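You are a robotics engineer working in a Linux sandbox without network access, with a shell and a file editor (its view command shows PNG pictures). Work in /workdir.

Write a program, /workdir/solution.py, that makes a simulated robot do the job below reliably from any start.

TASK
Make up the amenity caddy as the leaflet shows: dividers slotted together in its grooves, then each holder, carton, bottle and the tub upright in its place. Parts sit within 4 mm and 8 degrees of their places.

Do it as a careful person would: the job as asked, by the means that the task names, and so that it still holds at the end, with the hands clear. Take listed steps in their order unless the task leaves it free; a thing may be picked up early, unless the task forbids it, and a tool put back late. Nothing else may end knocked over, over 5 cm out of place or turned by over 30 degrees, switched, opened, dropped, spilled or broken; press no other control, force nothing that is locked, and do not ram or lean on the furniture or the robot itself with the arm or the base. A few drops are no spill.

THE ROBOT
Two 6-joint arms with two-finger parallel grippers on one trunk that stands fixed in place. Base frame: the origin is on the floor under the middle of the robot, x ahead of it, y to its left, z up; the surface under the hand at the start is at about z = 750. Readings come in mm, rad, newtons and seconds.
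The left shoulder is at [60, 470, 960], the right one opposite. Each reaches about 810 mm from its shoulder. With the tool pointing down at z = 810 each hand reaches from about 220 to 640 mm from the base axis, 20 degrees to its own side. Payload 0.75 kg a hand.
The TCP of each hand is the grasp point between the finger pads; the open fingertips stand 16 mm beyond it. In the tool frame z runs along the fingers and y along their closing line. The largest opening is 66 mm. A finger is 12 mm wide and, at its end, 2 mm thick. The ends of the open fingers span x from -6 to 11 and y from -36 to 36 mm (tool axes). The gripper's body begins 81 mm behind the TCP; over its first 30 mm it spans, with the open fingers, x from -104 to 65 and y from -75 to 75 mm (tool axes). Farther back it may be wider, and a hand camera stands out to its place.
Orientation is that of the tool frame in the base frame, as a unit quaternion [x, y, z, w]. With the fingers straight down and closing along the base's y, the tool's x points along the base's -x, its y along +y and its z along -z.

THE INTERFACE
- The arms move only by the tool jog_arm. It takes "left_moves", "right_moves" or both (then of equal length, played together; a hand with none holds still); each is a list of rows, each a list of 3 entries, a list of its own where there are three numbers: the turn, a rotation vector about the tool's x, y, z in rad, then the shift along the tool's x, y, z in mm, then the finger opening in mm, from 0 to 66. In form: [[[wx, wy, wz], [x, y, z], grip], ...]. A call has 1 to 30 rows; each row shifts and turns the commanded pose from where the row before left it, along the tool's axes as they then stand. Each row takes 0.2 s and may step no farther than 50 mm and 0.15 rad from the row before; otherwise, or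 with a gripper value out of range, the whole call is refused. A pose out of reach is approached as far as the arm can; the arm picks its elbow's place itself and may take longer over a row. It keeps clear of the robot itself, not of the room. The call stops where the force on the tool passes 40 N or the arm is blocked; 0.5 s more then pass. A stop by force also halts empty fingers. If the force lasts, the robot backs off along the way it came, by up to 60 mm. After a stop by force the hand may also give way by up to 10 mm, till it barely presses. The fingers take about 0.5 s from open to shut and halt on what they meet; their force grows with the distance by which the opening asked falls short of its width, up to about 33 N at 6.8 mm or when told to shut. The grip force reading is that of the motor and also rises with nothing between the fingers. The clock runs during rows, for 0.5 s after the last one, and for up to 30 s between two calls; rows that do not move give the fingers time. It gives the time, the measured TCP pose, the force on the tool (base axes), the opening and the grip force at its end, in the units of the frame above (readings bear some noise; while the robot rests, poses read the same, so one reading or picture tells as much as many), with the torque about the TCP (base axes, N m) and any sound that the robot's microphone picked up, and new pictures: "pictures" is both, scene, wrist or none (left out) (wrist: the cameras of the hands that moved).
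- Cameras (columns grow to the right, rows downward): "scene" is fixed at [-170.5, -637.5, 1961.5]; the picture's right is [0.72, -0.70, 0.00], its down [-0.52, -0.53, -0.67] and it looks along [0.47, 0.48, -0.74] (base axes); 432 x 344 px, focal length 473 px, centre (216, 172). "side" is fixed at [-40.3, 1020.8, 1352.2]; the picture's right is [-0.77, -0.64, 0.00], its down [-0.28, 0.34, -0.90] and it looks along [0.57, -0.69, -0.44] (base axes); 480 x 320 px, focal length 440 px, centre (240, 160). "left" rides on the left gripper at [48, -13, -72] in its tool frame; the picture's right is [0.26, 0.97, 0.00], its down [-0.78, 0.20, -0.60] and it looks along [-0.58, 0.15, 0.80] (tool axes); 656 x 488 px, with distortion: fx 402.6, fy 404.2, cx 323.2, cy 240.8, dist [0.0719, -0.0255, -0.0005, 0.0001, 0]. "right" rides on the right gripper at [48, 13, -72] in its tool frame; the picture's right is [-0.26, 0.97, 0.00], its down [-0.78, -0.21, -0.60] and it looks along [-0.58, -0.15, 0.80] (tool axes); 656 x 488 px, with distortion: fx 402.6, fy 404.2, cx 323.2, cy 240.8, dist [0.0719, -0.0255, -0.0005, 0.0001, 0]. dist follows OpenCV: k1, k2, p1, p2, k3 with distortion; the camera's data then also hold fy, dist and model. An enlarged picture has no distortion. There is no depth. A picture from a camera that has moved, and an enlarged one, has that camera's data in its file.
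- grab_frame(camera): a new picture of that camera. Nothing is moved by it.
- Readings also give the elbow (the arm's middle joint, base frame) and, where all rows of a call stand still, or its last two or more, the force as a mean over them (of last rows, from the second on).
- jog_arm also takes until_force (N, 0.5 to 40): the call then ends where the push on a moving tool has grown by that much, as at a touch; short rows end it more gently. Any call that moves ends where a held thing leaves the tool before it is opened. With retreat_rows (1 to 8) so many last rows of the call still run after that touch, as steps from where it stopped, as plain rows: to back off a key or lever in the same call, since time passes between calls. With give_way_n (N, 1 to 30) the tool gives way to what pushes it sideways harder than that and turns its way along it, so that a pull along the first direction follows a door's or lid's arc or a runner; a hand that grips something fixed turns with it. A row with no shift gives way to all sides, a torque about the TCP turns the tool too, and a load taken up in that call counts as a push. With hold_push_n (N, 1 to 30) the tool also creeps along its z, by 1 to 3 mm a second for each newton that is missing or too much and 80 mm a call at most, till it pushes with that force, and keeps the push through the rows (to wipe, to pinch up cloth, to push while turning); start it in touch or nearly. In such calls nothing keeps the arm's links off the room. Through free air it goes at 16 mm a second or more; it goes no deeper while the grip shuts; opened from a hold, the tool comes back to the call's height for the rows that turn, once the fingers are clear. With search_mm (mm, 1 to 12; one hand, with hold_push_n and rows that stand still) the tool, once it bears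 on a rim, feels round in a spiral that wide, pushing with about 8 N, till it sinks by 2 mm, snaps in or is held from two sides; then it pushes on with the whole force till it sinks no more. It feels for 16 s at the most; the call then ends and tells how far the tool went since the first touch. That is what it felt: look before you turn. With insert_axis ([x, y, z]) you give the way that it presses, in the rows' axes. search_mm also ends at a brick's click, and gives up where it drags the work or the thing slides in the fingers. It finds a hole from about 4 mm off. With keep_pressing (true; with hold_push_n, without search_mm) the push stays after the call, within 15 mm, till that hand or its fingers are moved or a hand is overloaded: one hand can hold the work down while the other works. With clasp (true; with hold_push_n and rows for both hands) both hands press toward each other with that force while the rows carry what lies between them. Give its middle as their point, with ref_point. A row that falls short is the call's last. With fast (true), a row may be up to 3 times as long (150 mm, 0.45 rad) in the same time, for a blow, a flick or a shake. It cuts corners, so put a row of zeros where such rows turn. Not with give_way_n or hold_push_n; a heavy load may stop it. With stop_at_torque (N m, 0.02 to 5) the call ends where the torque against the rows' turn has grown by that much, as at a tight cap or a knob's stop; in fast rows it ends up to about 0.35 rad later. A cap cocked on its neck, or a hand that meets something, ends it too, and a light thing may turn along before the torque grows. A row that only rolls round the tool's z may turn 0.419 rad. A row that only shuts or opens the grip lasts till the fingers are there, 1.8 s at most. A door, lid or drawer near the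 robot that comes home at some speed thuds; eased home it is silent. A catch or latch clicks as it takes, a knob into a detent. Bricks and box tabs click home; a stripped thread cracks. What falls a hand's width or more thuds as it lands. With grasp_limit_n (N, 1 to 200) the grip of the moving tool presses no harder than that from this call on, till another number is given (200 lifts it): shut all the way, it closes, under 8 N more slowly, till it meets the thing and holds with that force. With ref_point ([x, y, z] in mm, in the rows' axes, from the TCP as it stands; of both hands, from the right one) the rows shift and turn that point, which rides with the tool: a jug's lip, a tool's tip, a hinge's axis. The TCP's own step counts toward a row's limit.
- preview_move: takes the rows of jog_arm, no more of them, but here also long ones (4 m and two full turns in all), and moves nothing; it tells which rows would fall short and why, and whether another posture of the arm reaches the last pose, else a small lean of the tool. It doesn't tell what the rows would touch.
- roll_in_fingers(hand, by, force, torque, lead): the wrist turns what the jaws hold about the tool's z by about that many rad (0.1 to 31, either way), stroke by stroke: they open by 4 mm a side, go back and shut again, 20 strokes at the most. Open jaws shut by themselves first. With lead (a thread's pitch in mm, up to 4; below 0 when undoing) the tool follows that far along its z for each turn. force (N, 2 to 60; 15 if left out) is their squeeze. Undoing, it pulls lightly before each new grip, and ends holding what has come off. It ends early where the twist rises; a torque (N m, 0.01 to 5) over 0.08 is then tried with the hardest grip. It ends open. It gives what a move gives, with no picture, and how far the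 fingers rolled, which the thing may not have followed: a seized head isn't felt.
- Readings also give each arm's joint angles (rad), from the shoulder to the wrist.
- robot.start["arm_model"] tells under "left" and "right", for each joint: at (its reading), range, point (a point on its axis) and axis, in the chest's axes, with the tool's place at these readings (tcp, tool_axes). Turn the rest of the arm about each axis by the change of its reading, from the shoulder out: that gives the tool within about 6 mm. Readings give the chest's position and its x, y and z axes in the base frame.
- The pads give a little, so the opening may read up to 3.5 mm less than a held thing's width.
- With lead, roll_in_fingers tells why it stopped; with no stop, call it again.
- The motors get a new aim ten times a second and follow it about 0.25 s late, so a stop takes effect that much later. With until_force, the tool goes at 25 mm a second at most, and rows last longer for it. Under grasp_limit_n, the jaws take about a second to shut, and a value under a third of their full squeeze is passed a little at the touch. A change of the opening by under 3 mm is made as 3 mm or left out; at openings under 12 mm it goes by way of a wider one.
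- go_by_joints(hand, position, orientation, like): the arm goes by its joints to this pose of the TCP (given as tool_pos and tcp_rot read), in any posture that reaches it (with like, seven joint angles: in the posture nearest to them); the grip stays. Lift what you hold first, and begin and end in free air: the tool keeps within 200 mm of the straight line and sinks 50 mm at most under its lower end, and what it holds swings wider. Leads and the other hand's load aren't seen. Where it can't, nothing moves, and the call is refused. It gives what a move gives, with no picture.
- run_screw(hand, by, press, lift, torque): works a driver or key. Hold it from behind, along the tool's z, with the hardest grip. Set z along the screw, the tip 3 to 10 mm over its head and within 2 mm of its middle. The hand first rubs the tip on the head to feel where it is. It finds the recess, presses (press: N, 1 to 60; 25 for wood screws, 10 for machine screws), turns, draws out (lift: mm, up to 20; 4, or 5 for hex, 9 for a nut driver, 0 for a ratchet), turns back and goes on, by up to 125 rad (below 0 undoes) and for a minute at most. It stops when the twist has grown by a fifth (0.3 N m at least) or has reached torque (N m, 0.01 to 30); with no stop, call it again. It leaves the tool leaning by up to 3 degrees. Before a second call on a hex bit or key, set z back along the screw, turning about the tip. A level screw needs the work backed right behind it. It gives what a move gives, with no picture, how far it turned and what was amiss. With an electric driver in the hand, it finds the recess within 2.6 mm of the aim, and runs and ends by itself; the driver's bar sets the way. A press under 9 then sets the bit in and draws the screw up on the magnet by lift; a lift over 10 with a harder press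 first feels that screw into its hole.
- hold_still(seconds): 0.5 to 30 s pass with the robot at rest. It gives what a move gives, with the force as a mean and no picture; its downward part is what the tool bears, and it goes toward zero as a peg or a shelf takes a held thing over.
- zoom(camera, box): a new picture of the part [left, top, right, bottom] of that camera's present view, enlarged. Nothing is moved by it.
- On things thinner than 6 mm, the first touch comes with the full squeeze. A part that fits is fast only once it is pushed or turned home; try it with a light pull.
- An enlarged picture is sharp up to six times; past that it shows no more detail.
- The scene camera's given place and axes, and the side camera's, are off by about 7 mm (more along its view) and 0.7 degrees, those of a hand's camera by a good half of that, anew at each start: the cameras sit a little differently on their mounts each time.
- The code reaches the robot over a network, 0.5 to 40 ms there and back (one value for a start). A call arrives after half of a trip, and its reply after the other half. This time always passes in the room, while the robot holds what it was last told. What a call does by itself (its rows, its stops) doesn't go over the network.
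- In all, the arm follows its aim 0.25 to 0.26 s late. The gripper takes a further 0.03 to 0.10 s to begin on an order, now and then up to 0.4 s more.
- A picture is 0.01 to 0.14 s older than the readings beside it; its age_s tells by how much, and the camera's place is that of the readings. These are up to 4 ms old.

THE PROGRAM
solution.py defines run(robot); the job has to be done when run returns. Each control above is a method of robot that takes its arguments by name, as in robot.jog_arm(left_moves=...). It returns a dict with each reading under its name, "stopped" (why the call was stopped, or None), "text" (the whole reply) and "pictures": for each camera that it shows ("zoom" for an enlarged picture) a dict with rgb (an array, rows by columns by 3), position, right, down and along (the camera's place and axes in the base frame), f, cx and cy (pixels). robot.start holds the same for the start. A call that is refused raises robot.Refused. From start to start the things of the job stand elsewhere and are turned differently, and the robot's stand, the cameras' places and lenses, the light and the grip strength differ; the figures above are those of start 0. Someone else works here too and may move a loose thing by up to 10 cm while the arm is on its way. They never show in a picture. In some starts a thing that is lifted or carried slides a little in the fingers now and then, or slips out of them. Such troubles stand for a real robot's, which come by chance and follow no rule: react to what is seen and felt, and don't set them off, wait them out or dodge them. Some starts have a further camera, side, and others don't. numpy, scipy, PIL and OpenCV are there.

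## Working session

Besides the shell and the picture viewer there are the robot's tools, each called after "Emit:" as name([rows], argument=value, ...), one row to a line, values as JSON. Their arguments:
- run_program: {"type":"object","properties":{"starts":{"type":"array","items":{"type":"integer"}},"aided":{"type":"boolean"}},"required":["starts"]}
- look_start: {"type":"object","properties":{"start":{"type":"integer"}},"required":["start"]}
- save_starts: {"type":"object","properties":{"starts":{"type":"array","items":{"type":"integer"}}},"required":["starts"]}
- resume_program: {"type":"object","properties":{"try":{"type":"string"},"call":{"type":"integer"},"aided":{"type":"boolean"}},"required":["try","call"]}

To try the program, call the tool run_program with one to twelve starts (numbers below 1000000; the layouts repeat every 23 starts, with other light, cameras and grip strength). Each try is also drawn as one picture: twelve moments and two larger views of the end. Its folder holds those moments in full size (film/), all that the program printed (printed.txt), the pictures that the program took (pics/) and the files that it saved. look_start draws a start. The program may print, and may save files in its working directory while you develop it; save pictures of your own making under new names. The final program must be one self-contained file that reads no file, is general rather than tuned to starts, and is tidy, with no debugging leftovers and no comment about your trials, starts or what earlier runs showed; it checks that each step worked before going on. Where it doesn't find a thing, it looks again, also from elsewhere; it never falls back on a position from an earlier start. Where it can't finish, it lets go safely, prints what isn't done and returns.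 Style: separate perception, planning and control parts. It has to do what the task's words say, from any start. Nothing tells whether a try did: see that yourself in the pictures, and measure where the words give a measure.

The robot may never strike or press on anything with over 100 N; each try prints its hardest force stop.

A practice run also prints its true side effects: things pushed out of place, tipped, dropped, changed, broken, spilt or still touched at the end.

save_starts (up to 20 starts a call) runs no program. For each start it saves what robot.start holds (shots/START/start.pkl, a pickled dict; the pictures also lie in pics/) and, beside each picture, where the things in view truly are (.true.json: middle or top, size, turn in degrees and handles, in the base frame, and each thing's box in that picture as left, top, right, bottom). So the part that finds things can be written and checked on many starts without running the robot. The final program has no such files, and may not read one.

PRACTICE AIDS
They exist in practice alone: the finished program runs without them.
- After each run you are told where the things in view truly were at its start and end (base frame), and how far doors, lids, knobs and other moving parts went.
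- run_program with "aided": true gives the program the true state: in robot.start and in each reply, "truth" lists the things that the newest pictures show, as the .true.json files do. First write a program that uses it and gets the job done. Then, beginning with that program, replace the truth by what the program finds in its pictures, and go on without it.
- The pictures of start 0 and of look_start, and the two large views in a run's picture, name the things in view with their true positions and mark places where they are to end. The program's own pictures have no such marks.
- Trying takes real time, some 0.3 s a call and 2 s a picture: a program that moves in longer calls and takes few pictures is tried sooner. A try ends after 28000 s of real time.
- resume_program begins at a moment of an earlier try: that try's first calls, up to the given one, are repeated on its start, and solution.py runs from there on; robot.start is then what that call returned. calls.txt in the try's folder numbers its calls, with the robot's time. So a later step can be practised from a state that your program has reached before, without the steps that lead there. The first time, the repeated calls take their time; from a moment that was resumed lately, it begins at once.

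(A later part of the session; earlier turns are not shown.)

```bash
cd /workdir && cat src/e_planning.py
```

```text
# ======================================================================================
# Planning: where parts belong, how to hold them, where to look from and which way to go
# ======================================================================================

BACK_ROW, FRONT_ROW, COLUMNS = 20.25, -29.75, (-73.75, 14.5, 88.25)


def in_caddy(x, y, yaw=0.0):
    return 'caddy', upright((x, y, CADDY_FLOOR), yaw)


def in_holder(name, bore):
    return name, upright((BORES[bore], 0, BORE_FLOOR))


# The leaflet's steps. Each names its parts, what they sit in and their poses there.
LEAFLET = [
    {'long divider': in_caddy(0, LONG_GROOVE)},
    {'first short divider': in_caddy(SHORT_GROOVES[0], 0, 90 * DEG),
     'second short divider': in_caddy(SHORT_GROOVES[1], 0, 90 * DEG)},
    {'first holder': in_caddy(COLUMNS[0], BACK_ROW), 'second holder': in_caddy(COLUMNS[1], BACK_ROW)},
    {'tub': in_caddy(COLUMNS[2], BACK_ROW)},
    {'soap': in_caddy(COLUMNS[2], FRONT_ROW), 'shower cap': in_caddy(COLUMNS[1], FRONT_ROW),
     'dental kit': in_caddy(COLUMNS[0], FRONT_ROW)},
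    {'shampoo': in_holder('first holder', 0), 'conditioner': in_holder('first holder', 1),
     'shower gel': in_holder('second holder', 0), 'lotion': in_holder('second holder', 1)},
]
PLACES = {name: place for step in LEAFLET for name, place in step.items()}

# shape: the fingertips' depths below its top and their offsets along it, the best first
PINCHES = {
    LONG_DIVIDER: ((16,), (0, 14, -14, 30, -50)),
    SHORT_DIVIDER: ((16, 12), (12, 18, 25, 32, -30, -37)),
    HOLDER: ((11.5,), (0, -10, 10)),
    TUB: ((24, 18, 12), (0,)),
    LARGE_CARTON: ((20, 15, 11), (0, -12, 12)),
    SMALL_CARTON: ((20, 15, 11), (0, -7, 7)),
    BOTTLE: ((32, 26), (0,)),
}
SQUEEZES = {LARGE_CARTON: 12, SMALL_CARTON: 12, TUB: 16, BOTTLE: 22}
RESTS = {hand: frame(tool_rotation(-20 * DEG * side), (330, 330 * side, 980)) for hand, side in SIDES.items()}
LEANS = np.array([0, 10, -10, 20, -20, 30, -30, 40, -40]) * DEG
GRIPPER_BALLS = np.array([(0, 0, -8, 40), (0, -40, -58, 34), (0, 40, -58, 34), (0, -48, -95, 38), (0, 48, -95, 38),
                          (48, 0, -88, 34), (-70, 0, -116, 50), (0, 0, -150, 50), (0, 0, -200, 50)], float)

STAND_OFF, SHOVE = 7.0, 130.0

# margin is the clearance that the fingers need; below zero they may rest on what the thing lies on.
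Grasp = namedtuple('Grasp', 'hand hold width depth opening margin', defaults=[1.5])
Setting = namedtuple('Setting', 'seat short opening')


def platform_gap(tool, opening):
    """How far a gripper is from the robot's own platform."""
    gripper = gripper_shape(round(opening))
    beyond = np.maximum(carry(tool, gripper.corners)[:, ::2] - (PLATFORM_EDGE, PLATFORM_TOP), 0)
    edge = np.array([PLATFORM_EDGE, tool[1, 3], PLATFORM_TOP]) + np.outer(np.linspace(-150, 150, 31), Y)
    return min(np.linalg.norm(beyond, axis=1).min(), gripper.distance(carry(inverse(tool), edge)).min())


def strain(hand, reading, opening=WIDEST, spare=1):
    """How awkward a pose is for an arm: 0 where it is easy, inf where it hasn't that much to spare for corrections."""
    span, joints = np.linalg.norm(stretch(hand, reading)), joints_for(hand, reading)
    forearm, wrist, roll = np.abs(joints[3:])
    gap = platform_gap(reading, opening) if reading[0, 3] < 400 else np.inf
    if spare > min((span - 220) / 20, (600 - span) / 10, (1.19 - joints[1]) / 0.05, (0.8 + joints[1]) / 0.05,
                   (1.9 - forearm) / 0.2, (wrist - 0.2) / 0.1, (2.13 - wrist) / 0.08, (2.9 - roll) / 0.2, (gap - 4) / 6):
        return np.inf
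    return ((max(span - 520, 0) / 35) ** 2 + (max(32 - gap, 0) / 7) ** 2 + 2 * max(0.6 - wrist, 0)
            + max(roll - 1.8, 0) * (1 + 8 * max(wrist - 1.5, 0)))


def arm_balls(hand, tool):
    """Balls (x, y, z, radius) that cover an arm from its elbow on."""
    elbow, wrist, _ = arm_links(hand, joints_for(hand, tool))
    return np.r_[np.c_[carry(tool, GRIPPER_BALLS[:, :3]), GRIPPER_BALLS[:, 3]],
                 np.c_[np.linspace(elbow, wrist, 6), np.full(6, 45)]]


def gap_between(balls, others):
    return (np.linalg.norm(balls[:, None, :3] - others[:, :3], axis=2) - balls[:, 3:] - others[:, 3]).min()


@functools.lru_cache(None)
def outline(shape):
    return np.r_[edge_points(shape, 1000 * Z, 2.5)[0], shape.corners]


class Room:
    """The table and the bodies that a gripper has to keep clear of."""

    FAR = 30.0

    def __init__(self, bodies):
        self.bodies = bodies + [PLATFORM]
        self.points = np.concatenate([carry(body.pose, outline(body.shape)) for body in self.bodies])

    def clearance(self, tool, opening):
        gripper = gripper_shape(round(opening))
        local, corners = carry(inverse(tool), self.points), carry(tool, gripper.corners)
        local = local[(np.abs(local - gripper.centre) < gripper.extent + self.FAR).all(1)]
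        gaps = [gripper.distance(local).min(initial=self.FAR), corners[:, 2].min() - TABLE]
        for body in self.bodies:
            local = carry(inverse(body.pose), corners)
            if (np.abs(local - body.shape.centre) < body.shape.extent + self.FAR).all(1).any():
                gaps.append(body.shape.distance(local).min())
        return min(gaps)

    def gap_around(self, shape, pose):
        """How much room the foot of an upright thing has to its sides."""
        local = carry(inverse(pose), self.points[::3]) * (1, 1, 0) + shape.centre
        return shape.hull.distance(local).min()

    def height_along(self, start, end, width):
        """How high things stand within that width of a way."""
        way, points = (end - start)[:2], self.points[:, :2] - start[:2]
        share = np.clip(points @ way / (way @ way + 1e-6), 0, 1)
        near = np.linalg.norm(points - np.outer(share, way), axis=1) < width
        return self.points[near & (self.points[:, 0] > PLATFORM_EDGE + 1), 2].max(initial=TABLE + 45)


def turns_of(shape):
    """The turns about its own upright axis that leave a thing as it was."""
    return [upright((0, 0, 0), yaw) for yaw in np.arange(0, 2 * np.pi - 0.01, shape.period or 15 * DEG)]


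def pinch(tips, heading, lean):
    """The tool's pose with the middle of its fingertips at this point."""
    rotation = tool_rotation(heading, lean)
    return frame(rotation, tips - rotation @ FINGERTIP)


def holds_of(shape):
    """Ways to hold a thing from above: the tool's pose in its frame, the width, the depth and how poor a way it is."""
    depths, offsets = PINCHES[shape]
    length, width, height = shape.size
    sides = [(0.0, width)] + [(np.pi, width)] * (shape.period > np.pi)
    sides += [(np.pi / 2, length)] if width < length < WIDEST - 10 else []
    for (heading, across), depth, offset, lean in itertools.product(sides, depths, offsets, LEANS):
        tips = spin(Z * heading)[:, 0] * offset if across == length else X * offset
        poor = (lean / 0.45) ** 2 + 0.1 * (depths[0] - depth) + 0.04 * (abs(offset) - abs(offsets[0]))
        yield pinch(tips + Z * (height - depth), heading, lean), across, depth, poor


def best_turn(belief, hand, room, poses, hold, width, rise, needed, wanted):
    """Of a thing's equal poses the one that suits a hold best: its cost, its index and the fingers' clearance."""
    tools = [pose @ hold for pose in poses]
    strains = [max(strain(hand, belief.as_read(hand, shifted(tool, Z * z))) for z in (0, rise)) for tool in tools]
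    strains = [value + 0.05 * abs(joints_for(hand, tool)[5]) for value, tool in zip(strains, tools)]
    best = np.inf, 0, 0
    for index in np.argsort(strains):
        if strains[index] >= best[0]:
            break
        clearance = room.clearance(tools[index], width)
        if clearance >= needed:
            best = min(best, (strains[index] + 6 * (max(wanted - clearance, 0) / wanted) ** 2, index, clearance))
    return best


def plan_setting(belief, hand, name, hold, width, room, needed):
    """How to set a part into its place with this hold, and the cost of it.

    Where the fingers have no room to follow it all the way down, they let it slide the last bit.
    """
    parent, seat = PLACES[name]
    seats = [seat @ turn for turn in turns_of(THINGS[name][0])]
    for short in (0,) if name in DIVIDERS else (0, 8, 16):
        poses = [shifted(belief.pose(parent) @ seat, Z * (short + 3)) for seat in seats]
        cost, index, clearance = best_turn(belief, hand, room, poses, hold, width, 80 - short, needed, 9)
        if np.isfinite(cost):
            break
    return cost + short / 2, Setting(seats[index], short, min(width + np.clip(clearance, 6, 12), WIDEST))


def plan_grasp(belief, name, needed):
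    """The hand and the hold that serve best both to pick a part up, with the clearance needed, and to set it in."""
    shape, pose = THINGS[name][0], belief.pose(name)
    room, turns = Room(belief.bodies(but=[name])), np.array(turns_of(shape))
    around = Room(belief.bodies(but=[name]) + [belief.veil(hand) for hand in HANDS if belief.load(hand)])
    best, best_cost = None, np.inf
    for hold, width, depth, poor in sorted(holds_of(shape), key=lambda way: way[3]):
        for hand in itertools.filterfalse(belief.load, HANDS):
            if poor >= best_cost:
                return best
            cost, index, clearance = best_turn(belief, hand, around, pose @ turns, hold, width, 110, needed, 14)
            if poor + cost < best_cost:
                cost += plan_setting(belief, hand, name, hold, width, room, 2.5)[0]
            if poor + cost < best_cost:
                opening = min(width + np.clip(clearance, 10, 24), WIDEST)
                best, best_cost = Grasp(hand, turns[index] @ hold, width, depth, opening), poor + cost
    return best


def side_holds_of(shape, pose):
    """Ways to hold a toppled thing by its upper side, clear of where another hand takes it: as in holds_of."""
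    up = pose[2, :3] * (1, 1, 0)
    up = unit(up * (np.abs(up) == np.abs(up).max()) if shape.period else up)
    across = np.cross(Z, up)
    thickness, breadth = np.linalg.norm(shape.size * (up, across), axis=1)
    if breadth < WIDEST - 10:
        closing, width, offsets = across, breadth, np.array([0.25, 0.35]) * shape.size[2]
    else:
        closing, width, offsets = Z, shape.size[2], np.array([0.25, -0.25, 0.37, -0.37]) * breadth
    lying, depth = frame(np.c_[np.cross(closing, up), closing, up], shape.centre), min(thickness + 0.5, 21)
    for offset, heading, lean in itertools.product(offsets, (0, np.pi), LEANS[:3 if depth < 8 else 7]):
        yield lying @ pinch(X * offset + Z * (thickness / 2 - depth), heading, lean), width, depth, (lean / 0.3) ** 2


def plan_meeting(belief, hand, name, hold):
    """The tool's pose in which a hand holds a toppled part out, nearly upright, for the other; and its cost."""
    taker, top = other_hand(hand), Z * THINGS[name][0].size[2]
    side_behind = spin(Z * -np.arctan2(hold[1, 2], hold[0, 2]))
    best, best_cost = None, np.inf
    for heading, tilt, x, y in itertools.product((30, 50, 70, 90), (25, 35, 45), (330, 390), (0, 80)):
        rotation = spin(-Z * SIDES[hand] * heading * DEG) @ spin(Y * tilt * DEG) @ side_behind
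        place = frame(rotation, (x, y * SIDES[hand], TABLE + 180))
        cost = strain(hand, place @ hold, spare=2) + tilt / 30 + min(
            strain(taker, place @ pinch(top, turn, 0), spare=2) for turn in (0, np.pi))
        if cost < best_cost:
            best, best_cost = place @ hold, cost
    return best, best_cost


def plan_lift(belief, name, tried):
    """A grasp that lifts a toppled part so that it can be handed over, rather not where one was tried. Or None."""
    pose, room = belief.pose(name), Room(belief.bodies(but=[name]))
    best, best_cost = None, np.inf
    for (hold, width, depth, poor), hand in itertools.product(side_holds_of(THINGS[name][0], pose), HANDS):
        opening = min(width + 14, WIDEST)
        clearance = room.clearance(shifted(pose @ hold, 6 * Z), opening)
        cost = (poor + max(8 - clearance, 0) + 10 * sum(np.linalg.norm((hold - old.hold)[:3, 3]) < 8 for old in tried)
                + max(strain(hand, belief.as_read(hand, shifted(pose @ hold, Z * z))) for z in (0, 80)))
        if cost < best_cost and clearance > -1:
            cost += plan_meeting(belief, hand, name, hold)[1]
            if cost < best_cost:
                best, best_cost = Grasp(hand, hold, width, depth, opening, -6), cost
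    return best


def fits_in(belief, hand, tool, opening, name, needed):
    """Whether an arm can take a pose at a thing, with the clearance needed from all the others."""
    return (np.isfinite(strain(hand, belief.as_read(hand, tool), opening, spare=0))
            and Room(belief.bodies(but=[name])).clearance(tool, opening) >= needed)


def plan_parking(belief, hand, name, hold, width):
    """A pose on the strip of table in front of the trays in which a held part can be stood, or None."""
    shape, room = THINGS[name][0], Room(belief.bodies(but=[name]))
    poses = [upright((x, y, TABLE), yaw) for x in (240, 270, 300, 330) for y in range(-440, 441, 40)
             for yaw in np.arange(4) * np.pi / 2]
    poses = [pose for pose in poses
             if not belief.covers(TRAYS + ['caddy'], pose[:3, 3]) and room.gap_around(shape, pose) > 25]
    cost, index, _ = best_turn(belief, hand, room, poses, hold, width, 80, 5, 20)
    return poses[index] if np.isfinite(cost) else None


def next_stop(belief, places):
    """The caddy's pose, squared up, toward the first of these places that it can slide nearer to. None if to none.

    A place is x, y and how near is near enough.
    """
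    start, room = belief.pose('caddy'), Room([belief.body(name) for name in belief.loose() if name != 'caddy'])
    least = min(room.gap_around(CADDY, start) - 1, 3)
    for x, y, tolerance in places:
        way = twist_between(start, squared(upright((x, y, TABLE), yaw_of(start))))
        stops = [nudged(start, way * share) for share in np.linspace(0, 1, 40)]
        stop = list(itertools.takewhile(lambda pose: room.gap_around(CADDY, pose) > least, stops))[-1]
        if np.linalg.norm((stop - start)[:2, 3]) > tolerance:
            return squared(stop)
    return None


def plan_drawing_near(belief):
    """The caddy's next stop on its way out in front of the trays, and then in between the arms."""
    x, y = belief.pose('caddy')[:2, 3]
    beside = [tray for tray in TRAYS if belief.knows(tray) and abs(y) > 35 and y * belief.pose(tray)[1, 3] < 0]
    fronts = [carry(belief.pose(tray), THINGS[tray][0].corners)[:, 0].min() for tray in beside]
    near = np.clip(min([x] + [front - CADDY_SIZE[1] / 2 - 10 for front in fronts]), 290, 310)
    return next_stop(belief, [(near, y, 8), (near, 0, 35)])


def plan_pushing_back(belief, home):
    """The caddy's next stop, a short way off, on its way sideways into its lane between the trays and then home."""
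    x, y = belief.pose('caddy')[:2, 3]
    aside = [(x, np.clip(home[1], y - SHOVE, y + SHOVE), 20)] if x < 340 else []
    return next_stop(belief, aside + [(min(home[0] - 8, x + SHOVE), home[1], 22)])


def plan_haul(belief, goal):
    """A grasp on the wall that leads when the empty caddy is dragged to a goal. None if there is none."""
    pose, room = belief.pose('caddy'), Room(belief.bodies(but=['caddy']))
    way = (goal[:3, 3] - pose[:3, 3]) @ pose[:3, :3]
    axis, depth, opening = np.abs(way[:2]).argmax(), 22, 32
    tips = np.eye(3)[axis] * np.sign(way[axis]) * (CADDY_SIZE[axis] - CADDY_WALL) / 2 + Z * (CADDY_SIZE[2] - depth)
    best, best_cost = None, np.inf
    for hand, turn, lean in itertools.product(HANDS, (0, np.pi), LEANS):
        hold = pinch(tips, turn + np.pi / 2 * (axis == 0), lean)
        tools = [shifted(place @ hold, Z * z) for place in (pose, goal) for z in (0, 70)]
        cost = (lean / 0.45) ** 2 + max(strain(hand, belief.as_read(hand, tool), opening) for tool in tools)
        if cost < best_cost and min(room.clearance(tool, opening) for tool in tools) > 5:
            best, best_cost = Grasp(hand, hold, CADDY_WALL, depth, opening), cost
    return best


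def plan_shove(belief, goal):
    """A hand, and its tool's pose in the caddy's frame with the open fingertips just short of the trailing wall."""
    pose, room = belief.pose('caddy'), Room(belief.bodies(but=['caddy']))
    way = (goal[:3, 3] - pose[:3, 3]) @ pose[:3, :3]
    axis = np.abs(way[:2]).argmax()
    ahead = np.eye(3)[axis] * np.sign(way[axis])
    best, best_cost = None, np.inf
    for hand, lean in itertools.product(HANDS, np.array([-4, 0, 4, 8, 12, 16, 20, 30, 40]) * DEG):
        reach, depth = 5 + 14 * np.tan(max(21 * DEG - lean, 0)), 14
        tips = Z * (CADDY_SIZE[2] - depth) - ahead * (CADDY_SIZE[axis] / 2 + reach)
        hold = pinch(tips, np.arctan2(ahead[1], ahead[0]), lean)
        tools = [shifted(pose @ hold, pose[:3, :3] @ ahead * -STAND_OFF), goal @ hold]
        clearance = room.clearance(tools[0], WIDEST)
        cost = ((lean - 20 * DEG) / 0.3) ** 2 + max(12 - clearance, 0) + max(
            strain(hand, belief.as_read(hand, shifted(tool, Z * z))) for tool in tools for z in (0, 50))
        if cost < best_cost and clearance > 0:
            best, best_cost = (hand, hold), cost
    return best


def route(belief, hand, goal):
    """Tool poses that lead straight up, across above everything and straight down to a goal."""
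    start, load = belief.pose(hand), belief.load(hand)
    corners = gripper_shape(round(WIDEST)).corners
    width = 70.0
    if load:
        held = carry(belief.poses[load], THINGS[load][0].corners)
        corners, width = np.r_[corners, held], max(width, np.linalg.norm(held[:, :2], axis=1).max() + 25)
    level = Room(belief.bodies(but=[load])).height_along(start[:3, 3], goal[:3, 3], width) + 25
    return [shifted(tool, Z * max(level - carry(tool, corners)[:, 2].min(), 0)) for tool in (start, goal)] + [goal]


def passage(hand, start, goal, pace):
    """Joint angles, row by row, for a straight way that begins and ends gently; pace is in mm a row."""
    first, last = joints_for(hand, start), joints_for(hand, goal)
    length = max(np.linalg.norm(goal[:3, 3] - start[:3, 3]), 180 * np.abs(last - first)[3:].max())
    count = int(1.5 * length / pace) + 1
    path = []
    for share in (1 - np.cos(np.arange(1, count + 1) * np.pi / count)) / 2:
        rotation = tool_at(hand, first + share * (last - first))[:3, :3]
        path.append(joints_for(hand, frame(rotation, start[:3, 3] + share * (goal[:3, 3] - start[:3, 3]))))
    return path


def swept_balls(hand, tools):
    """Balls that cover an arm on its way through these tool poses."""
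    ways = [joints for start, goal in zip(tools, tools[1:]) for joints in passage(hand, start, goal, 90)]
    return np.concatenate([arm_balls(hand, tool) for tool in [tools[0]] + [tool_at(hand, j) for j in ways]])


def viewpoints(belief, hand, target, distances, headings, leans, through):
    """Reachable tool poses, with their strain, whose camera sees the target past this point of the tool."""
    ray = unit(through - CAMERA_PLACES[hand])
    for distance, heading, lean in itertools.product(distances, headings, leans):
        rotation = tool_rotation(heading, lean)
        tool = frame(rotation, target - rotation @ (CAMERA_PLACES[hand] + distance * ray))
        cost = strain(hand, belief.as_read(hand, tool))
        if np.isfinite(cost):
            yield tool, cost


def passes_other_arm(belief, hand, goal):
    other = arm_balls(other_hand(hand), belief.pose(other_hand(hand)))
    return gap_between(swept_balls(hand, [belief.pose(hand)] + route(belief, hand, goal)), other) > 5


def keeps_off_walls(belief, hand, goal):
    """Walls aren't seen, so on its way to a goal and on to its rest an arm stays within the robot's own breadth."""
    now, ahead = ((np.abs(balls[:, 1]) + balls[:, 3]).max() for balls in (
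        arm_balls(hand, belief.pose(hand)), swept_balls(hand, route(belief, hand, goal) + [RESTS[hand]])))
    return ahead < max(HALF_BREADTH, now + 15)


def clear_way(belief, hand, tool, room, busy):
    """Whether a hand can go to this pose without coming near the things, the balls of the other arm or a wall."""
    return (gap_between(arm_balls(hand, tool), busy) > 20 and room.clearance(tool, WIDEST) >= Room.FAR
            and passes_other_arm(belief, hand, tool) and keeps_off_walls(belief, hand, tool))


def plan_overview(belief, hand, target, distance, heading):
    """A pose from which the camera has a spot just beyond its fingertips, about from that side, or None."""
    room, busy = Room(belief.bodies()), arm_balls(other_hand(hand), belief.pose(other_hand(hand)))
    options = [(cost + np.linalg.norm(turn_of(tool[:3, :3] @ tool_rotation(heading, 10 * DEG).T)) * 4, tool)
               for tool, cost in viewpoints(belief, hand, target, [distance], heading + np.arange(-6, 7) * 15 * DEG,
                                            LEANS[:7], np.array([8.0, 0, 16]))]
    options.sort(key=lambda option: option[0])
    return next((tool for _, tool in options if clear_way(belief, hand, tool, room, busy)), None)


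def relative_doubt(view, bodies, veils, pivot):
    """The covariance that one picture leaves between the first two bodies."""
    doubt = np.zeros((6, 6))
    for index in (0, 1):
        edges = trace(view, bodies[index], bodies[:index] + bodies[index + 1:] + veils, pivot)
        information = (edges.slopes.T * edges.weights) @ edges.slopes * edge_weight(edges) / 4
        doubt += np.linalg.inv(information + np.linalg.inv(spread(5 * DEG, 10)))
    return doubt


def plan_watch(belief, views, hand, name, entering, tried):
    """Where, rather than at poses tried, the other hand's camera adds most to this hand's own as its load goes in."""
    watcher, parent, (shape, paint) = other_hand(hand), PLACES[name][0], THINGS[name]
    tool, foot = entering @ inverse(belief.poses[name]), entering[:3, 3]
    bodies = [Body(shape, paint, entering, 0), belief.body(parent)] + belief.bodies(but=[name, parent] + TRAYS)

    def knowledge(who, pose):
        views[who].pose = pose @ belief.poses[who, 'camera']
        veils = [belief.veil(hand, tool), belief.veil(who, pose), PLATFORM]
        return np.linalg.inv(relative_doubt(views[who], bodies, veils, foot))

    room, own = Room(belief.bodies(but=[name])), knowledge(hand, tool)
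    busy = swept_balls(hand, [belief.pose(hand)] + route(belief, hand, tool) + [shifted(tool, -40 * Z)])
    busy = np.r_[busy, np.c_[carry(entering, shape.corners[::3]), np.full(len(shape.corners[::3]), 10)]]
    weights = np.array([20, 20, shape.size[0] / 2 * (shape.period > 0), 1, 1, 0.5]) ** 2

    def blindness(pose):
        doubt = weights @ np.diag(np.linalg.inv(own + knowledge(watcher, pose)))
        return 40 * doubt ** 0.25 + 10 * any(np.linalg.norm((pose - other)[:3, 3]) < 90 for other in tried)

    options = [(cost + blindness(pose), pose)
               for pose, cost in viewpoints(belief, watcher, foot, (210, 260, 320), np.arange(-9, 10) * 20 * DEG,
                                            np.array([10, 30]) * DEG, np.array([6.0, 0, 16]))
               if cost < 3 and gap_between(arm_balls(watcher, pose), busy) > 20]
    options.sort(key=lambda option: option[0])
    return next((pose for _, pose in options if clear_way(belief, watcher, pose, room, busy)), None)
```

```bash
cd /workdir && cat src/f_control.py
```

```text
# ======================================================================================
# Control: moving soft arms to exact poses
# ======================================================================================

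JOINT_PLAY, TREMOR = np.array([3.0, 18.0, 8.0, 3.0, 5.0, 3.0]) / 1000, 0.002
ROW_LIMIT, LONGEST_SHIFT, LONGEST_TURN = 30, 48.0, 0.145
BRISK, GENTLE = 40.0, 10.0


class Slipped(Exception):
    """A held part has left the fingers."""


class Arm:
    """One arm as the motors see it.

    Friction holds each joint until its aim is some way ahead. The middle and the half width
    of that dead band are learnt from every free move, and aims are set ahead accordingly.
    """

    def __init__(self, hand, reply):
        self.hand = hand
        self.read(reply)
        self.aim, self.grip, self.holding = self.pose, WIDEST, 0.0
        self.band = np.c_[np.zeros(6), JOINT_PLAY]
        self.doubt = np.array([np.diag([play, 0.3 * play]) ** 2 for play in JOINT_PLAY])
        self.way = np.zeros(6)

    def read(self, reply):
        rotation = Rotation.from_quat(reply[self.hand + '_tcp_rot']).as_matrix()
        self.pose = frame(rotation, reply[self.hand + '_tool_pos'])
        self.joints = joints_for(self.hand, self.pose)
        self.opening, self.upward_force = float(reply[self.hand + '_opening']), reply[self.hand + '_force'][2]

    def rows_along(self, path):
        """Rows that lead the joints along a path of joint angles, one row or more for each."""
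        rows, before = [], self.joints
        for joints in path:
            step, before = joints - before, joints
            self.way = np.where(np.abs(step) > 1e-4, np.sign(step), 0)
            rows += self.rows_to(tool_at(self.hand, joints + self.band[:, 0] + self.way * self.band[:, 1]))
        return rows

    def rows_to(self, aim):
        turn, shift = turn_of(self.aim[:3, :3].T @ aim[:3, :3]), aim[:3, 3] - self.aim[:3, 3]
        count = int(max(np.linalg.norm(turn) / LONGEST_TURN, np.linalg.norm(shift) / LONGEST_SHIFT)) + 1
        rows = [[(turn / count).tolist(), (shift @ self.aim[:3, :3] @ spin(turn * index / count) / count).tolist(),
                 self.grip] for index in range(count)]
        self.aim = aim
        return rows

    def still_rows(self, count):
        return [[[0.0] * 3, [0.0] * 3, self.grip]] * count

    def learn(self, travel):
        """After a free move of so many rad, the joints that moved rest at one end of their dead bands."""
        lag = joints_for(self.hand, self.aim) - self.joints
        for joint in np.flatnonzero(self.way):
            drift = JOINT_PLAY[joint] * min(travel + 0.03, 0.6)
            doubt = self.doubt[joint] + np.diag([drift, 0.3 * drift]) ** 2
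            end = np.array([1.0, self.way[joint]])
            gain = doubt @ end / (end @ doubt @ end + TREMOR ** 2)
            self.band[joint] += gain * (lag[joint] - end @ self.band[joint])
            self.doubt[joint] = doubt - np.outer(gain, end @ doubt)
        self.band[:, 1] = np.clip(self.band[:, 1], 0.3 * JOINT_PLAY, 2.5 * JOINT_PLAY)

    def lose_aim(self):
        """A call that was cut short leaves the aim about where the tool is."""
        self.aim, self.way = self.pose, np.zeros(6)
        self.doubt[:, 0, 0] += JOINT_PLAY ** 2


class Rig:
    """The robot as the job uses it: moves to true poses, grips, and looks that keep the belief up to date."""

    def __init__(self, robot):
        self.robot, pictures = robot, robot.start['pictures']
        self.arms = {hand: Arm(hand, robot.start) for hand in HANDS}
        self.gains = {hand: white_balance(pictures[hand]['rgb']) for hand in HANDS}
        self.views = {hand: View(pictures[hand], self.gains[hand]) for hand in HANDS}
        self.belief = Belief({hand: self.arms[hand].pose for hand in HANDS},
                             {hand: self.views[hand].pose for hand in HANDS})
        self.calibrations = dict.fromkeys(HANDS, 0)

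    def note(self, reply):
        for hand, arm in self.arms.items():
            arm.read(reply)
            self.belief.readings[hand], self.belief.openings[hand] = arm.pose, round(2 * arm.opening) / 2

    def send(self, rows, **options):
        """Play each hand's rows. False if the robot stopped them."""
        count = max(map(len, rows.values())) + 1
        rows = {hand: moves + self.arms[hand].still_rows(count - len(moves)) for hand, moves in rows.items()}
        for first in range(0, count, ROW_LIMIT):
            moves = {hand + '_moves': moves[first:first + ROW_LIMIT] for hand, moves in rows.items()}
            reply = self.robot.jog_arm(**moves, **options)
            self.note(reply)
            for hand, arm in self.arms.items():
                halted = reply['stopped'] and (hand in rows or hand + ' hand' in reply['stopped'])
                if halted or hand + ' hand out of reach' in reply['text']:
                    arm.lose_aim()
            if reply['stopped']:
                self.note(self.robot.hold_still(seconds=1))
            self.check_loads()
            if reply['stopped']:
                return False
        return True

    def check_loads(self):
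        for hand, arm in self.arms.items():
            if self.belief.load(hand) and arm.opening < 0.5 * arm.holding:
                raise Slipped(hand)

    def follow(self, paths, free):
        """Lead each hand's joints along a path. free tells that nothing should be in touch at the end."""
        before = {hand: self.arms[hand].joints for hand in paths}
        done = self.send({hand: self.arms[hand].rows_along(path) for hand, path in paths.items()})
        for hand in paths if done and free else ():
            self.arms[hand].learn(np.abs(self.arms[hand].joints - before[hand]).max())
        return done

    def move(self, routes, pace=BRISK, free=True):
        """Lead each hand through its tool poses."""
        paths = {}
        for hand, tools in routes.items():
            poses = [self.arms[hand].pose] + [self.belief.as_read(hand, tool) for tool in tools]
            paths[hand] = [joints for leg in zip(poses, poses[1:]) for joints in passage(hand, *leg, pace)]
        return self.follow(paths, free)

    def stir(self, hand, tool, radius):
        """Sink to a pose and circle there, so that an edge that bears on a rim slides off it."""
        start, goal = self.arms[hand].pose, self.belief.as_read(hand, tool)
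        sinking = [nudged(start, twist_between(start, goal) * share) for share in (0.3, 0.6, 0.85, 1)]
        angles = np.arange(1, 17) * np.pi / 4
        circling = [shifted(goal, radius * min(0.4 + angle / 12, 1) * spin(Z * angle)[:, 0]) for angle in angles]
        return self.follow({hand: [joints_for(hand, pose) for pose in sinking + circling + [goal]]}, free=False)

    def travel(self, hand, goal, steps=3):
        """Take a hand over the top of everything to a goal, or with 2 steps to a place above it."""
        if not self.belief.load(other_hand(hand)) and not passes_other_arm(self.belief, hand, goal):
            self.rest(other_hand(hand))
        return any(self.move({hand: route(self.belief, hand, goal)[:steps]}) for _ in range(2))

    def rest(self, *hands):
        """Take hands out of the way."""
        away = [hand for hand in hands if np.linalg.norm(self.miss(hand, RESTS[hand])) > 40]
        if away:
            self.move({hand: route(self.belief, hand, RESTS[hand]) for hand in away})

    def rise(self, hand, height, pace=2 * GENTLE):
        self.move({hand: [shifted(self.belief.pose(hand), Z * height)]}, pace)

    def miss(self, hand, tool):
        return self.belief.pose(hand)[:3, 3] - tool[:3, 3]

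    def held_up(self, hand, tool):
        """Whether a hand has come down on something short of a pose."""
        return self.miss(hand, tool)[2] > 3 and self.arms[hand].upward_force > 12

    def settle(self, hand, tool, tolerance, tries=3):
        """Go to a pose nearby and correct until the tool rests within the tolerance of it."""
        for _ in range(tries):
            if np.linalg.norm(self.miss(hand, tool) * (1, 1, 0.5)) > tolerance and not self.held_up(hand, tool):
                self.move({hand: [tool]}, GENTLE)

    def drag(self, hand, tool):
        """Move something heavy along the table, making up for how far the soft arm lags."""
        self.move({hand: [tool]}, 1.5 * GENTLE, free=False)
        lag = self.miss(hand, tool) * (1, 1, 0)
        self.move({hand: [shifted(tool, -unit(lag) * min(np.linalg.norm(lag), 15))]}, GENTLE, free=False)
        self.relax(hand)

    def relax(self, hand):
        """Stop pushing on whatever the hand touches."""
        self.follow({hand: [self.arms[hand].joints]}, free=False)

    def grip(self, hand, opening, squeeze=200):
        """Open or shut the fingers, with at most that force; gives the opening that they come to."""
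        arm = self.arms[hand]
        arm.grip = float(opening)
        self.send({hand: arm.still_rows(1)}, grasp_limit_n=squeeze)
        arm.holding = arm.opening
        return arm.opening

    def look(self, hand, wanted=()):
        """Take a picture and check the things in it. Gives for each whether it is where it was thought to be."""
        belief = self.belief
        view = self.views[hand] = View(self.robot.grab_frame(camera=hand)['pictures'][hand], self.gains[hand])
        belief.sway(hand)
        if self.calibrations[hand] < 4 and belief.openings[hand] > WIDEST - 3:
            self.calibrations[hand] += bool(belief.observe(view, hand, hand, SURE_FIT))
        return belief.review(view, hand, wanted)
```

```bash
cd /workdir && cat src/g_job.py
```

```text
# ======================================================================================
# The job
# ======================================================================================

SEARCH_ORDER = sorted(THINGS, key=lambda name: (name in DIVIDERS, name not in PARTS))
SWEEP = [np.array([x, y]) for x in (500.0, 300.0) for y in np.arange(-480.0, 481, 160)]


class Stuck(Exception):
    """The job can't go on."""


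class Lookout:
    """Finding things with the hands' cameras, and keeping track of those that get moved."""

    def __init__(self, rig):
        self.rig, self.belief = rig, rig.belief
        self.last_seen, self.handled = {}, set()

    def inspect(self, spot, distance, wanted=(), turn=0.0, hands=None):
        """Look at a spot from above, and search the picture for wanted and lost things. Gives the look's verdicts."""
        rig, belief = self.rig, self.belief
        for hand in hands or sorted(HANDS, key=lambda hand: -SIDES[hand] * spot[1]):
            if not belief.load(hand):
                rig.rest(other_hand(hand))
                tool = plan_overview(belief, hand, np.array([*spot[:2], TABLE + 30]), distance, turn * SIDES[hand])
                if tool is not None:
                    break
        else:
            return {}
        rig.arms[hand].grip = WIDEST
        rig.travel(hand, tool)
        seen = rig.look(hand)
        for name in belief.loose():
            if seen.get(name) is False:
                self.lose(name)
            elif seen.get(name) and name in belief.facing:
                belief.reconsider(rig.views[hand], hand, name)
        for name in SEARCH_ORDER:
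            if name not in belief.poses and (name in wanted or name in self.last_seen):
                belief.search(rig.views[hand], hand, name, may_have_fallen=name in self.handled)
        self.last_seen.update({name: belief.pose(name)[:2, 3] for name in belief.loose()})
        return seen

    def lose(self, name):
        self.last_seen[name] = self.belief.pose(name)[:2, 3]
        self.belief.forget(name)

    def find(self, names, guess):
        """Look until a second picture has confirmed each of these things: about a guess first, then all over.

        Only a tray can be done without.
        """
        belief, confirmed, doubts = self.belief, set(), Counter()
        spots = [None] * 4 + sorted(SWEEP, key=lambda spot: np.linalg.norm(spot - guess))
        for turn in itertools.cycle(np.array([0, -25, 20, -50]) * DEG):
            confirmed &= set(belief.known())
            fresh = [name for name in names if belief.knows(name) and name not in confirmed and doubts[name] < 3]
            missing = [name for name in names if not belief.knows(name)]
            if fresh:
                doubts.update(fresh)
                spot, distance = np.mean([self.last_seen[name] for name in fresh], axis=0), 450
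            elif missing and spots:
                spot, distance = spots.pop(0), 500
                if spot is None:
                    spot = np.mean([self.last_seen[name] for name in names if name in self.last_seen] or [guess], 0)
            else:
                break
            seen = self.inspect(spot, distance, names, turn)
            confirmed |= {name for name in seen if seen[name]}
        if set(missing) - set(TRAYS):
            raise Stuck('did not find the ' + ', '.join(missing))
        for name in missing:
            self.last_seen.pop(name, None)

    def find_lost(self):
        while lost := [name for name in SEARCH_ORDER if name in self.last_seen and name not in self.belief.poses]:
            self.find(lost[:1], self.last_seen[lost[0]])

    def look_over(self, name, distance=410, turn=-25 * DEG, hands=None):
        """Look at a thing's place from afar, then find whatever has gone. Gives the look's verdicts."""
        seen = self.inspect(self.belief.pose(name)[:2, 3], distance, (), turn, hands)
        self.find_lost()
        return seen

    def study(self, name):
        """Look at a toppled part from several sides, which tells its top from its foot and how it leans."""
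        hand, looks = 'left' if self.last_seen[name][1] > 0 else 'right', []
        for turn in np.array([-90, 40, -20]) * DEG:
            self.look_over(name, 300, turn, [hand])
            looks.append((self.rig.views[hand], self.belief.surroundings(name)))
        if name in DIVIDERS:
            self.belief.retilt(looks, name)
            self.belief.observe(self.rig.views[hand], hand, name)

    def survey(self):
        """Find the trays with their parts, and the caddy; each hand sees the caddy, so that both agree on it."""
        self.rig.move({hand: [RESTS[hand]] for hand in HANDS})
        for hand, tray in zip(HANDS, TRAYS):
            stock = [name for name in PARTS if TRAY_OF[name] == tray]
            self.find(stock + [tray], np.array([500, 40 + 290 * SIDES[hand]]))
            between = np.mean([self.last_seen[name] for name in stock], axis=0) - (0, 290 * SIDES[hand])
            self.inspect(self.last_seen.get('caddy', between), 410, ['caddy'], -30 * DEG, [hand])
        self.last_seen.setdefault('caddy', between)
        self.find_lost()

    def missing_from_caddy(self, names):
        """Look into the caddy from several sides. Gives those of these parts that the pictures show to be gone."""
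        suspects, denials = set(names), Counter()
        for turn, hand in itertools.product(np.array([-40, 10]) * DEG, HANDS):
            seen = self.look_over('caddy', 330, turn, [hand]) if suspects else {}
            suspects -= {name for name in seen if seen[name]}
            denials.update(name for name in seen if seen[name] is False)
        return [name for name in names if name in suspects and denials[name] > 1]


class Job:
    """The steps of the job, each checked before the next."""

    def __init__(self, robot):
        self.rig = Rig(robot)
        self.belief, self.lookout = self.rig.belief, Lookout(self.rig)
        self.grasps, self.seated = {}, set()

    def take_hold(self, name, grasp, wary):
        """Close a hand on a thing, after looking at it on the way down. True if the fingers have it.

        A wary hand also stays away if a thing nearby isn't where it was.
        """
        rig, belief, hand = self.rig, self.belief, grasp.hand
        closing = (belief.pose(name) @ grasp.hold)[:3, 1]
        up = unit(Z - closing[2] * closing)

        def over(height):
            return shifted(belief.pose(name) @ grasp.hold, up * height)

        def in_order(seen):
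            strays = [other for other in belief.loose() if seen.get(other) is False
                      and np.linalg.norm((belief.pose(other) - over(0))[:2, 3]) < 150]
            return not (wary and strays) and fits_in(belief, hand, over(0), grasp.width, name, grasp.margin)

        back = -over(0)[:3, 2] if over(0)[2, 0] < 0 else up
        rig.arms[hand].grip = WIDEST
        rig.travel(hand, shifted(over(grasp.depth + 10), 40 * back))
        first = rig.look(hand, [name])
        if first[name] is False or not in_order(first):
            return False
        rig.arms[hand].grip = grasp.opening
        rig.move({hand: [over(grasp.depth + 8)]}, 2 * GENTLE)
        second = rig.look(hand, [name])[name]
        if second is False or not (first[name] or second) or not in_order({}):
            return False
        self.lookout.handled |= {name} & set(PARTS)
        rig.settle(hand, over(grasp.depth + 6), 1.5)
        if rig.held_up(hand, over(grasp.depth + 6)):
            return False
        rig.move({hand: [over(0)]}, GENTLE, free=False)
        if np.linalg.norm(rig.miss(hand, over(0))) > 7:
            return False
        rig.settle(hand, over(0), 1.5, 2)
        held = inverse(belief.pose(hand)) @ belief.pose(name)
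        if not max(grasp.width - 6, 1.4) < rig.grip(hand, 0, SQUEEZES.get(THINGS[name][0], 200)) < grasp.width + 2:
            rig.grip(hand, grasp.opening)
            return False
        if name in PARTS:
            belief.put(name, shifted(inverse(grasp.hold), (held - inverse(grasp.hold))[:3, 3] * (1, 0, 1)), SLID, hand)
            belief.loosen(name, belief.play(name))
            self.grasps[hand] = grasp
        return True

    def put_down(self, hand):
        """Stand a held part on the bare table. One that has swivelled too far rights itself as it touches."""
        rig, belief, name, grasp = self.rig, self.belief, self.belief.load(hand), self.grasps[hand]
        rig.rest(other_hand(hand))
        for hold in (inverse(belief.poses[name]), grasp.hold):
            place = plan_parking(belief, hand, name, hold, grasp.width)
            if place is not None:
                break
        else:
            raise Stuck('no room to put down the ' + name)
        rig.travel(hand, shifted(place @ hold, 25 * Z))
        rig.move({hand: [shifted(place @ hold, -4 * Z)]}, GENTLE / 2, free=False)
        rig.relax(hand)
        belief.put(name, place, STANDING)
        rig.grip(hand, grasp.opening)
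        rig.rise(hand, grasp.depth + 40, GENTLE)

    def caddy_follows(self, hand, hold):
        """Take the caddy to have moved along with a hand."""
        pose = self.belief.pose(hand) @ inverse(hold)
        self.belief.put('caddy', upright((*pose[:2, 3], TABLE), yaw_of(pose)), STANDING)

    def draw_caddy_near(self):
        """Drag the empty caddy by its leading wall to where both arms reach all of it, as far as there is a way."""
        rig, belief = self.rig, self.belief
        for _ in range(8):
            goal = plan_drawing_near(belief)
            grasp = goal is not None and plan_haul(belief, goal)
            if not grasp:
                return
            rig.rest(other_hand(grasp.hand))
            if self.take_hold('caddy', grasp, wary=False):
                rig.drag(grasp.hand, goal @ grasp.hold)
                self.caddy_follows(grasp.hand, grasp.hold)
                rig.grip(grasp.hand, grasp.opening)
            rig.rise(grasp.hand, 50)
            self.lookout.look_over('caddy', 330, -50 * DEG, [grasp.hand])

    def shove(self, goal, hand, hold):
        """Slide the full caddy to a goal with the open fingertips. True if a picture then shows where it is."""
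        rig, belief = self.rig, self.belief
        way = unit((goal - belief.pose('caddy'))[:3, 3])

        def ready():
            return shifted(belief.pose('caddy') @ hold, -STAND_OFF * way)

        if np.linalg.norm(rig.miss(hand, ready())) > 30:
            rig.rest(other_hand(hand))
            rig.arms[hand].grip = WIDEST
            rig.travel(hand, shifted(ready(), 50 * Z))
            if not rig.look(hand, ['caddy'])['caddy']:
                return False
            rig.settle(hand, shifted(ready(), 25 * Z), 2)
        rig.move({hand: [ready()]}, GENTLE)
        rig.drag(hand, goal @ hold)
        self.caddy_follows(hand, hold)
        rig.move({hand: [ready()]}, GENTLE)
        return rig.look(hand, ['caddy'])['caddy']

    def push_caddy_back(self, home):
        for _ in range(10):
            goal = plan_pushing_back(self.belief, home)
            way = goal is not None and plan_shove(self.belief, goal)
            if not way:
                break
            if not self.shove(goal, *way):
                self.lookout.look_over('caddy')
        if np.linalg.norm(self.belief.pose('caddy')[:2, 3] - home) > 45:
            raise Stuck('no way to slide the caddy back to where it stood')

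    def hand_over(self, name, lift):
        """Have the other hand take a lifted part by its top. Gives its grasp, or lays the part back and gives None."""
        rig, belief, giver = self.rig, self.belief, lift.hand
        start = belief.pose(giver)
        rig.rest(other_hand(giver))
        rig.travel(giver, plan_meeting(belief, giver, name, lift.hold)[0])
        for _ in range(3):
            belief.loosen(name, belief.play(name))
            rig.look(giver, [name])
            grasp = plan_grasp(belief, name, 3)
            if grasp and self.take_hold(name, grasp, wary=False):
                rig.grip(giver, lift.opening)
                rig.move({giver: [belief.pose(giver) @ frame(place=-100 * Z)]}, 2 * GENTLE)
                rig.rest(giver)
                return grasp
            rig.rise(other_hand(giver), 60)
        rig.rest(other_hand(giver))
        rig.travel(giver, start)
        rig.move({giver: [shifted(start, -22 * Z)]}, GENTLE, free=False)
        self.lookout.lose(name)
        rig.grip(giver, lift.opening)
        return None

    def fetch(self, name):
        """Pick a part up by its top; a toppled one is lifted by its side and handed over. Gives the grasp."""
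        belief, lifts = self.belief, []
        for attempt in range(7):
            self.lookout.find_lost()
            if not belief.stands(name):
                self.lookout.study(name)
            lift = None if belief.stands(name) else plan_lift(belief, name, lifts)
            lifts += [lift] if lift else []
            grasp = lift or plan_grasp(belief, name, 4.5 if attempt < 2 else 2.5)
            if grasp and self.take_hold(name, grasp, wary=attempt == 0):
                self.rig.rise(grasp.hand, 25, GENTLE)
                grasp = self.hand_over(name, lift) if lift else grasp
                if grasp:
                    return grasp
                continue
            if grasp:
                self.rig.rise(grasp.hand, 50)
            self.lookout.look_over(name, turn=-25 * DEG * (attempt % 3))
        raise Stuck('could not pick up the ' + name)

    def install(self, name):
        """Bring a part to its place, starting over where it slips away or doesn't go in."""
        for _ in range(5):
            try:
                grasp = self.fetch(name)
                if Insertion(self.rig, self.lookout, name, grasp).run():
                    self.seated.add(name)
                    return
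                if self.belief.load(grasp.hand):
                    self.put_down(grasp.hand)
            except Slipped:
                self.lookout.lose(name)
        raise Stuck('could not seat the ' + name)

    def fill(self):
        """Put the parts in in the leaflet's order, look them over, and bring back any that has left."""
        for name in PLACES:
            self.install(name)
        for name in self.lookout.missing_from_caddy(list(PLACES)):
            self.seated.remove(name)
            self.lookout.lose(name)
            self.install(name)

    def let_go(self):
        """Stand down whatever is held, and take the hands away."""
        for hand in HANDS:
            if name := self.belief.load(hand):
                with contextlib.suppress(Slipped, Stuck):
                    self.put_down(hand)
                if self.belief.load(hand):
                    self.belief.forget(name)
        self.rig.rest(*HANDS)


class Insertion:
    """Setting one held part into its place, under the eyes of both hands.

    The part swivels between the pads at the slightest catch, so only pictures can tell that it is in.
    """

    def __init__(self, rig, lookout, name, grasp):
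        self.rig, self.belief, self.lookout = rig, rig.belief, lookout
        self.name, self.grasp, self.hand = name, grasp, grasp.hand
        self.parent, self.shape = PLACES[name][0], THINGS[name][0]
        self.mouth = THINGS[self.parent][0].size[2] - PLACES[name][1][2, 3]
        self.setting, self.viewpoints = None, []

    def plan(self):
        """Choose how to set the part in as it is now held. False if there is no way."""
        belief = self.belief
        cost, self.setting = plan_setting(belief, self.hand, self.name, inverse(belief.poses[self.name]),
                                          self.grasp.width, Room(belief.bodies(but=[self.name])), 1.0)
        return np.isfinite(cost)

    def above(self, height):
        """The part's pose at a height above its seat."""
        return shifted(self.belief.pose(self.parent) @ self.setting.seat, Z * height)

    def tool(self, height):
        return self.above(height) @ inverse(self.belief.poses[self.name])

    def heights(self):
        """How high the points of the part's foot are above its seat."""
        return carry(inverse(self.above(0)) @ self.belief.pose(self.name), self.shape.foot)[:, 2]

    def watch(self, touched=False):
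        """Look with both cameras. Gives those of the part, its parent and the caddy that either of them confirms."""
        wanted = list(dict.fromkeys(['caddy', self.parent, self.name]))
        for name in wanted if touched else ():
            self.belief.loosen(name, self.belief.play(name) / (1 if name == self.name else 30))
        looks = [self.rig.look(hand, wanted) for hand in (other_hand(self.hand), self.hand)]
        return {name for name in wanted if any(seen[name] for seen in looks)}

    def approach(self):
        """Bring the part over its place. True once the cameras have seen both as expected."""
        rig, belief, hand, watcher = self.rig, self.belief, self.hand, other_hand(self.hand)
        for _ in range(4):
            if not self.plan():
                return False
            viewpoint = plan_watch(belief, rig.views, hand, self.name, self.above(self.mouth + 4), self.viewpoints)
            if viewpoint is not None:
                self.viewpoints.append(viewpoint)
                rig.travel(watcher, viewpoint)
            planned = self.tool(self.mouth)
            rig.travel(hand, planned, steps=2)
            seen = self.watch()
            if 'caddy' not in seen:
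                self.lookout.look_over('caddy')
                continue
            if self.name in DIVIDERS:
                belief.reconsider(rig.views[watcher], watcher, self.name)
            if self.name not in seen:
                belief.observe(rig.views[watcher], watcher, self.name, 0.7, 8)
            elif np.linalg.norm(twist_between(planned, self.tool(self.mouth)) * (100, 100, 100, 1, 1, 1)) < 35:
                rig.move({hand: [self.tool(self.heights().mean()), self.tool(self.mouth + 5)]}, 1.5 * GENTLE)
                self.watch()
                return True
        return False

    def workable(self):
        """Whether the arm can still put the part in as it has swivelled."""
        return fits_in(self.belief, self.hand, self.tool(self.setting.short + 3), self.grasp.width, self.name, -1)

    def enter(self):
        """Get the whole foot past the rim."""
        rig, hand, mouth = self.rig, self.hand, self.mouth
        for attempt in range(6):
            if not self.workable():
                break
            rig.settle(hand, self.tool(mouth + 2.5), 1.0, 2)
            rig.stir(hand, self.tool(mouth - 6), 1.2 + 0.3 * min(attempt, 4))
            if self.name in self.watch(touched=True) and self.heights().max() < mouth - 2.5:
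                return True
            rig.rise(hand, mouth + 3 - self.heights().min(), GENTLE)
        return False

    def sink(self, height):
        """Go down in short steps, stirring where the part hangs or is hidden. True if it gets down to that height."""
        rig, hand, aim = self.rig, self.hand, height - 3 * (height == self.setting.short)
        for attempt in range(5):
            before = np.inf
            while height + 1.2 < self.heights().mean() < before - 3:
                before = self.heights().mean()
                rig.move({hand: [self.tool(max(before - 8, aim))]}, GENTLE / 2, free=False)
            rig.relax(hand)
            seen = self.name in self.watch(touched=True)
            if self.heights().max() < height + 3 and (seen or attempt > 0):
                return True
            if self.heights().max() > self.mouth - 2 or not self.workable():
                break
            rig.stir(hand, self.tool(self.heights().mean() - 4), 1.6 + 0.3 * attempt)
        return False

    def lower(self):
        """A divider jams easily, so it is looked at on the way down too."""
        return all(map(self.sink, (21, 11, 0) if self.name in DIVIDERS else (self.setting.short,)))

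    def release(self):
        """Let go and look. True if the part sits in its place."""
        rig, belief, name, fall = self.rig, self.belief, self.name, self.heights().min()
        left_at = inverse(belief.pose(self.parent)) @ shifted(belief.pose(name), -Z * fall)
        belief.put(name, left_at, spread(2 * DEG, (1, 1, 1 + abs(fall) / 2)), self.parent)
        rig.grip(self.hand, max(self.setting.opening, 14))
        rig.rise(self.hand, self.grasp.depth + 30)
        if name not in self.watch() and self.lookout.missing_from_caddy([name]):
            self.lookout.lose(name)
            return False
        if self.heights().max() > 3.5:
            return False
        belief.put(name, PLACES[name][1], spread(0.5 * DEG, (0.8, 0.8, 0.3)), self.parent)
        return True

    def run(self):
        """True if the part sits in its place; otherwise it may still be in the hand."""
        try:
            for _ in range(3):
                if not self.approach():
                    break
                if self.enter() and self.lower():
                    return self.release()
                self.rig.rise(self.hand, self.mouth + 10 - self.heights().min(), GENTLE)
                self.belief.loosen(self.name, self.belief.play(self.name))
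        except Slipped:
            if np.linalg.norm((self.belief.pose(self.name) - self.above(0))[:2, 3]) > 8:
                raise
            return self.release()
        return False


def run(robot):
    job = Job(robot)
    try:
        job.lookout.survey()
        home = job.lookout.last_seen['caddy']
        job.draw_caddy_near()
        job.fill()
        job.push_caddy_back(home)
    except (Stuck, robot.Refused) as trouble:
        missing = [name for name in PLACES if name not in job.seated]
        print(f'Not done: {trouble}. Parts not in their places:', ', '.join(missing) or 'none')
    job.let_go()
```

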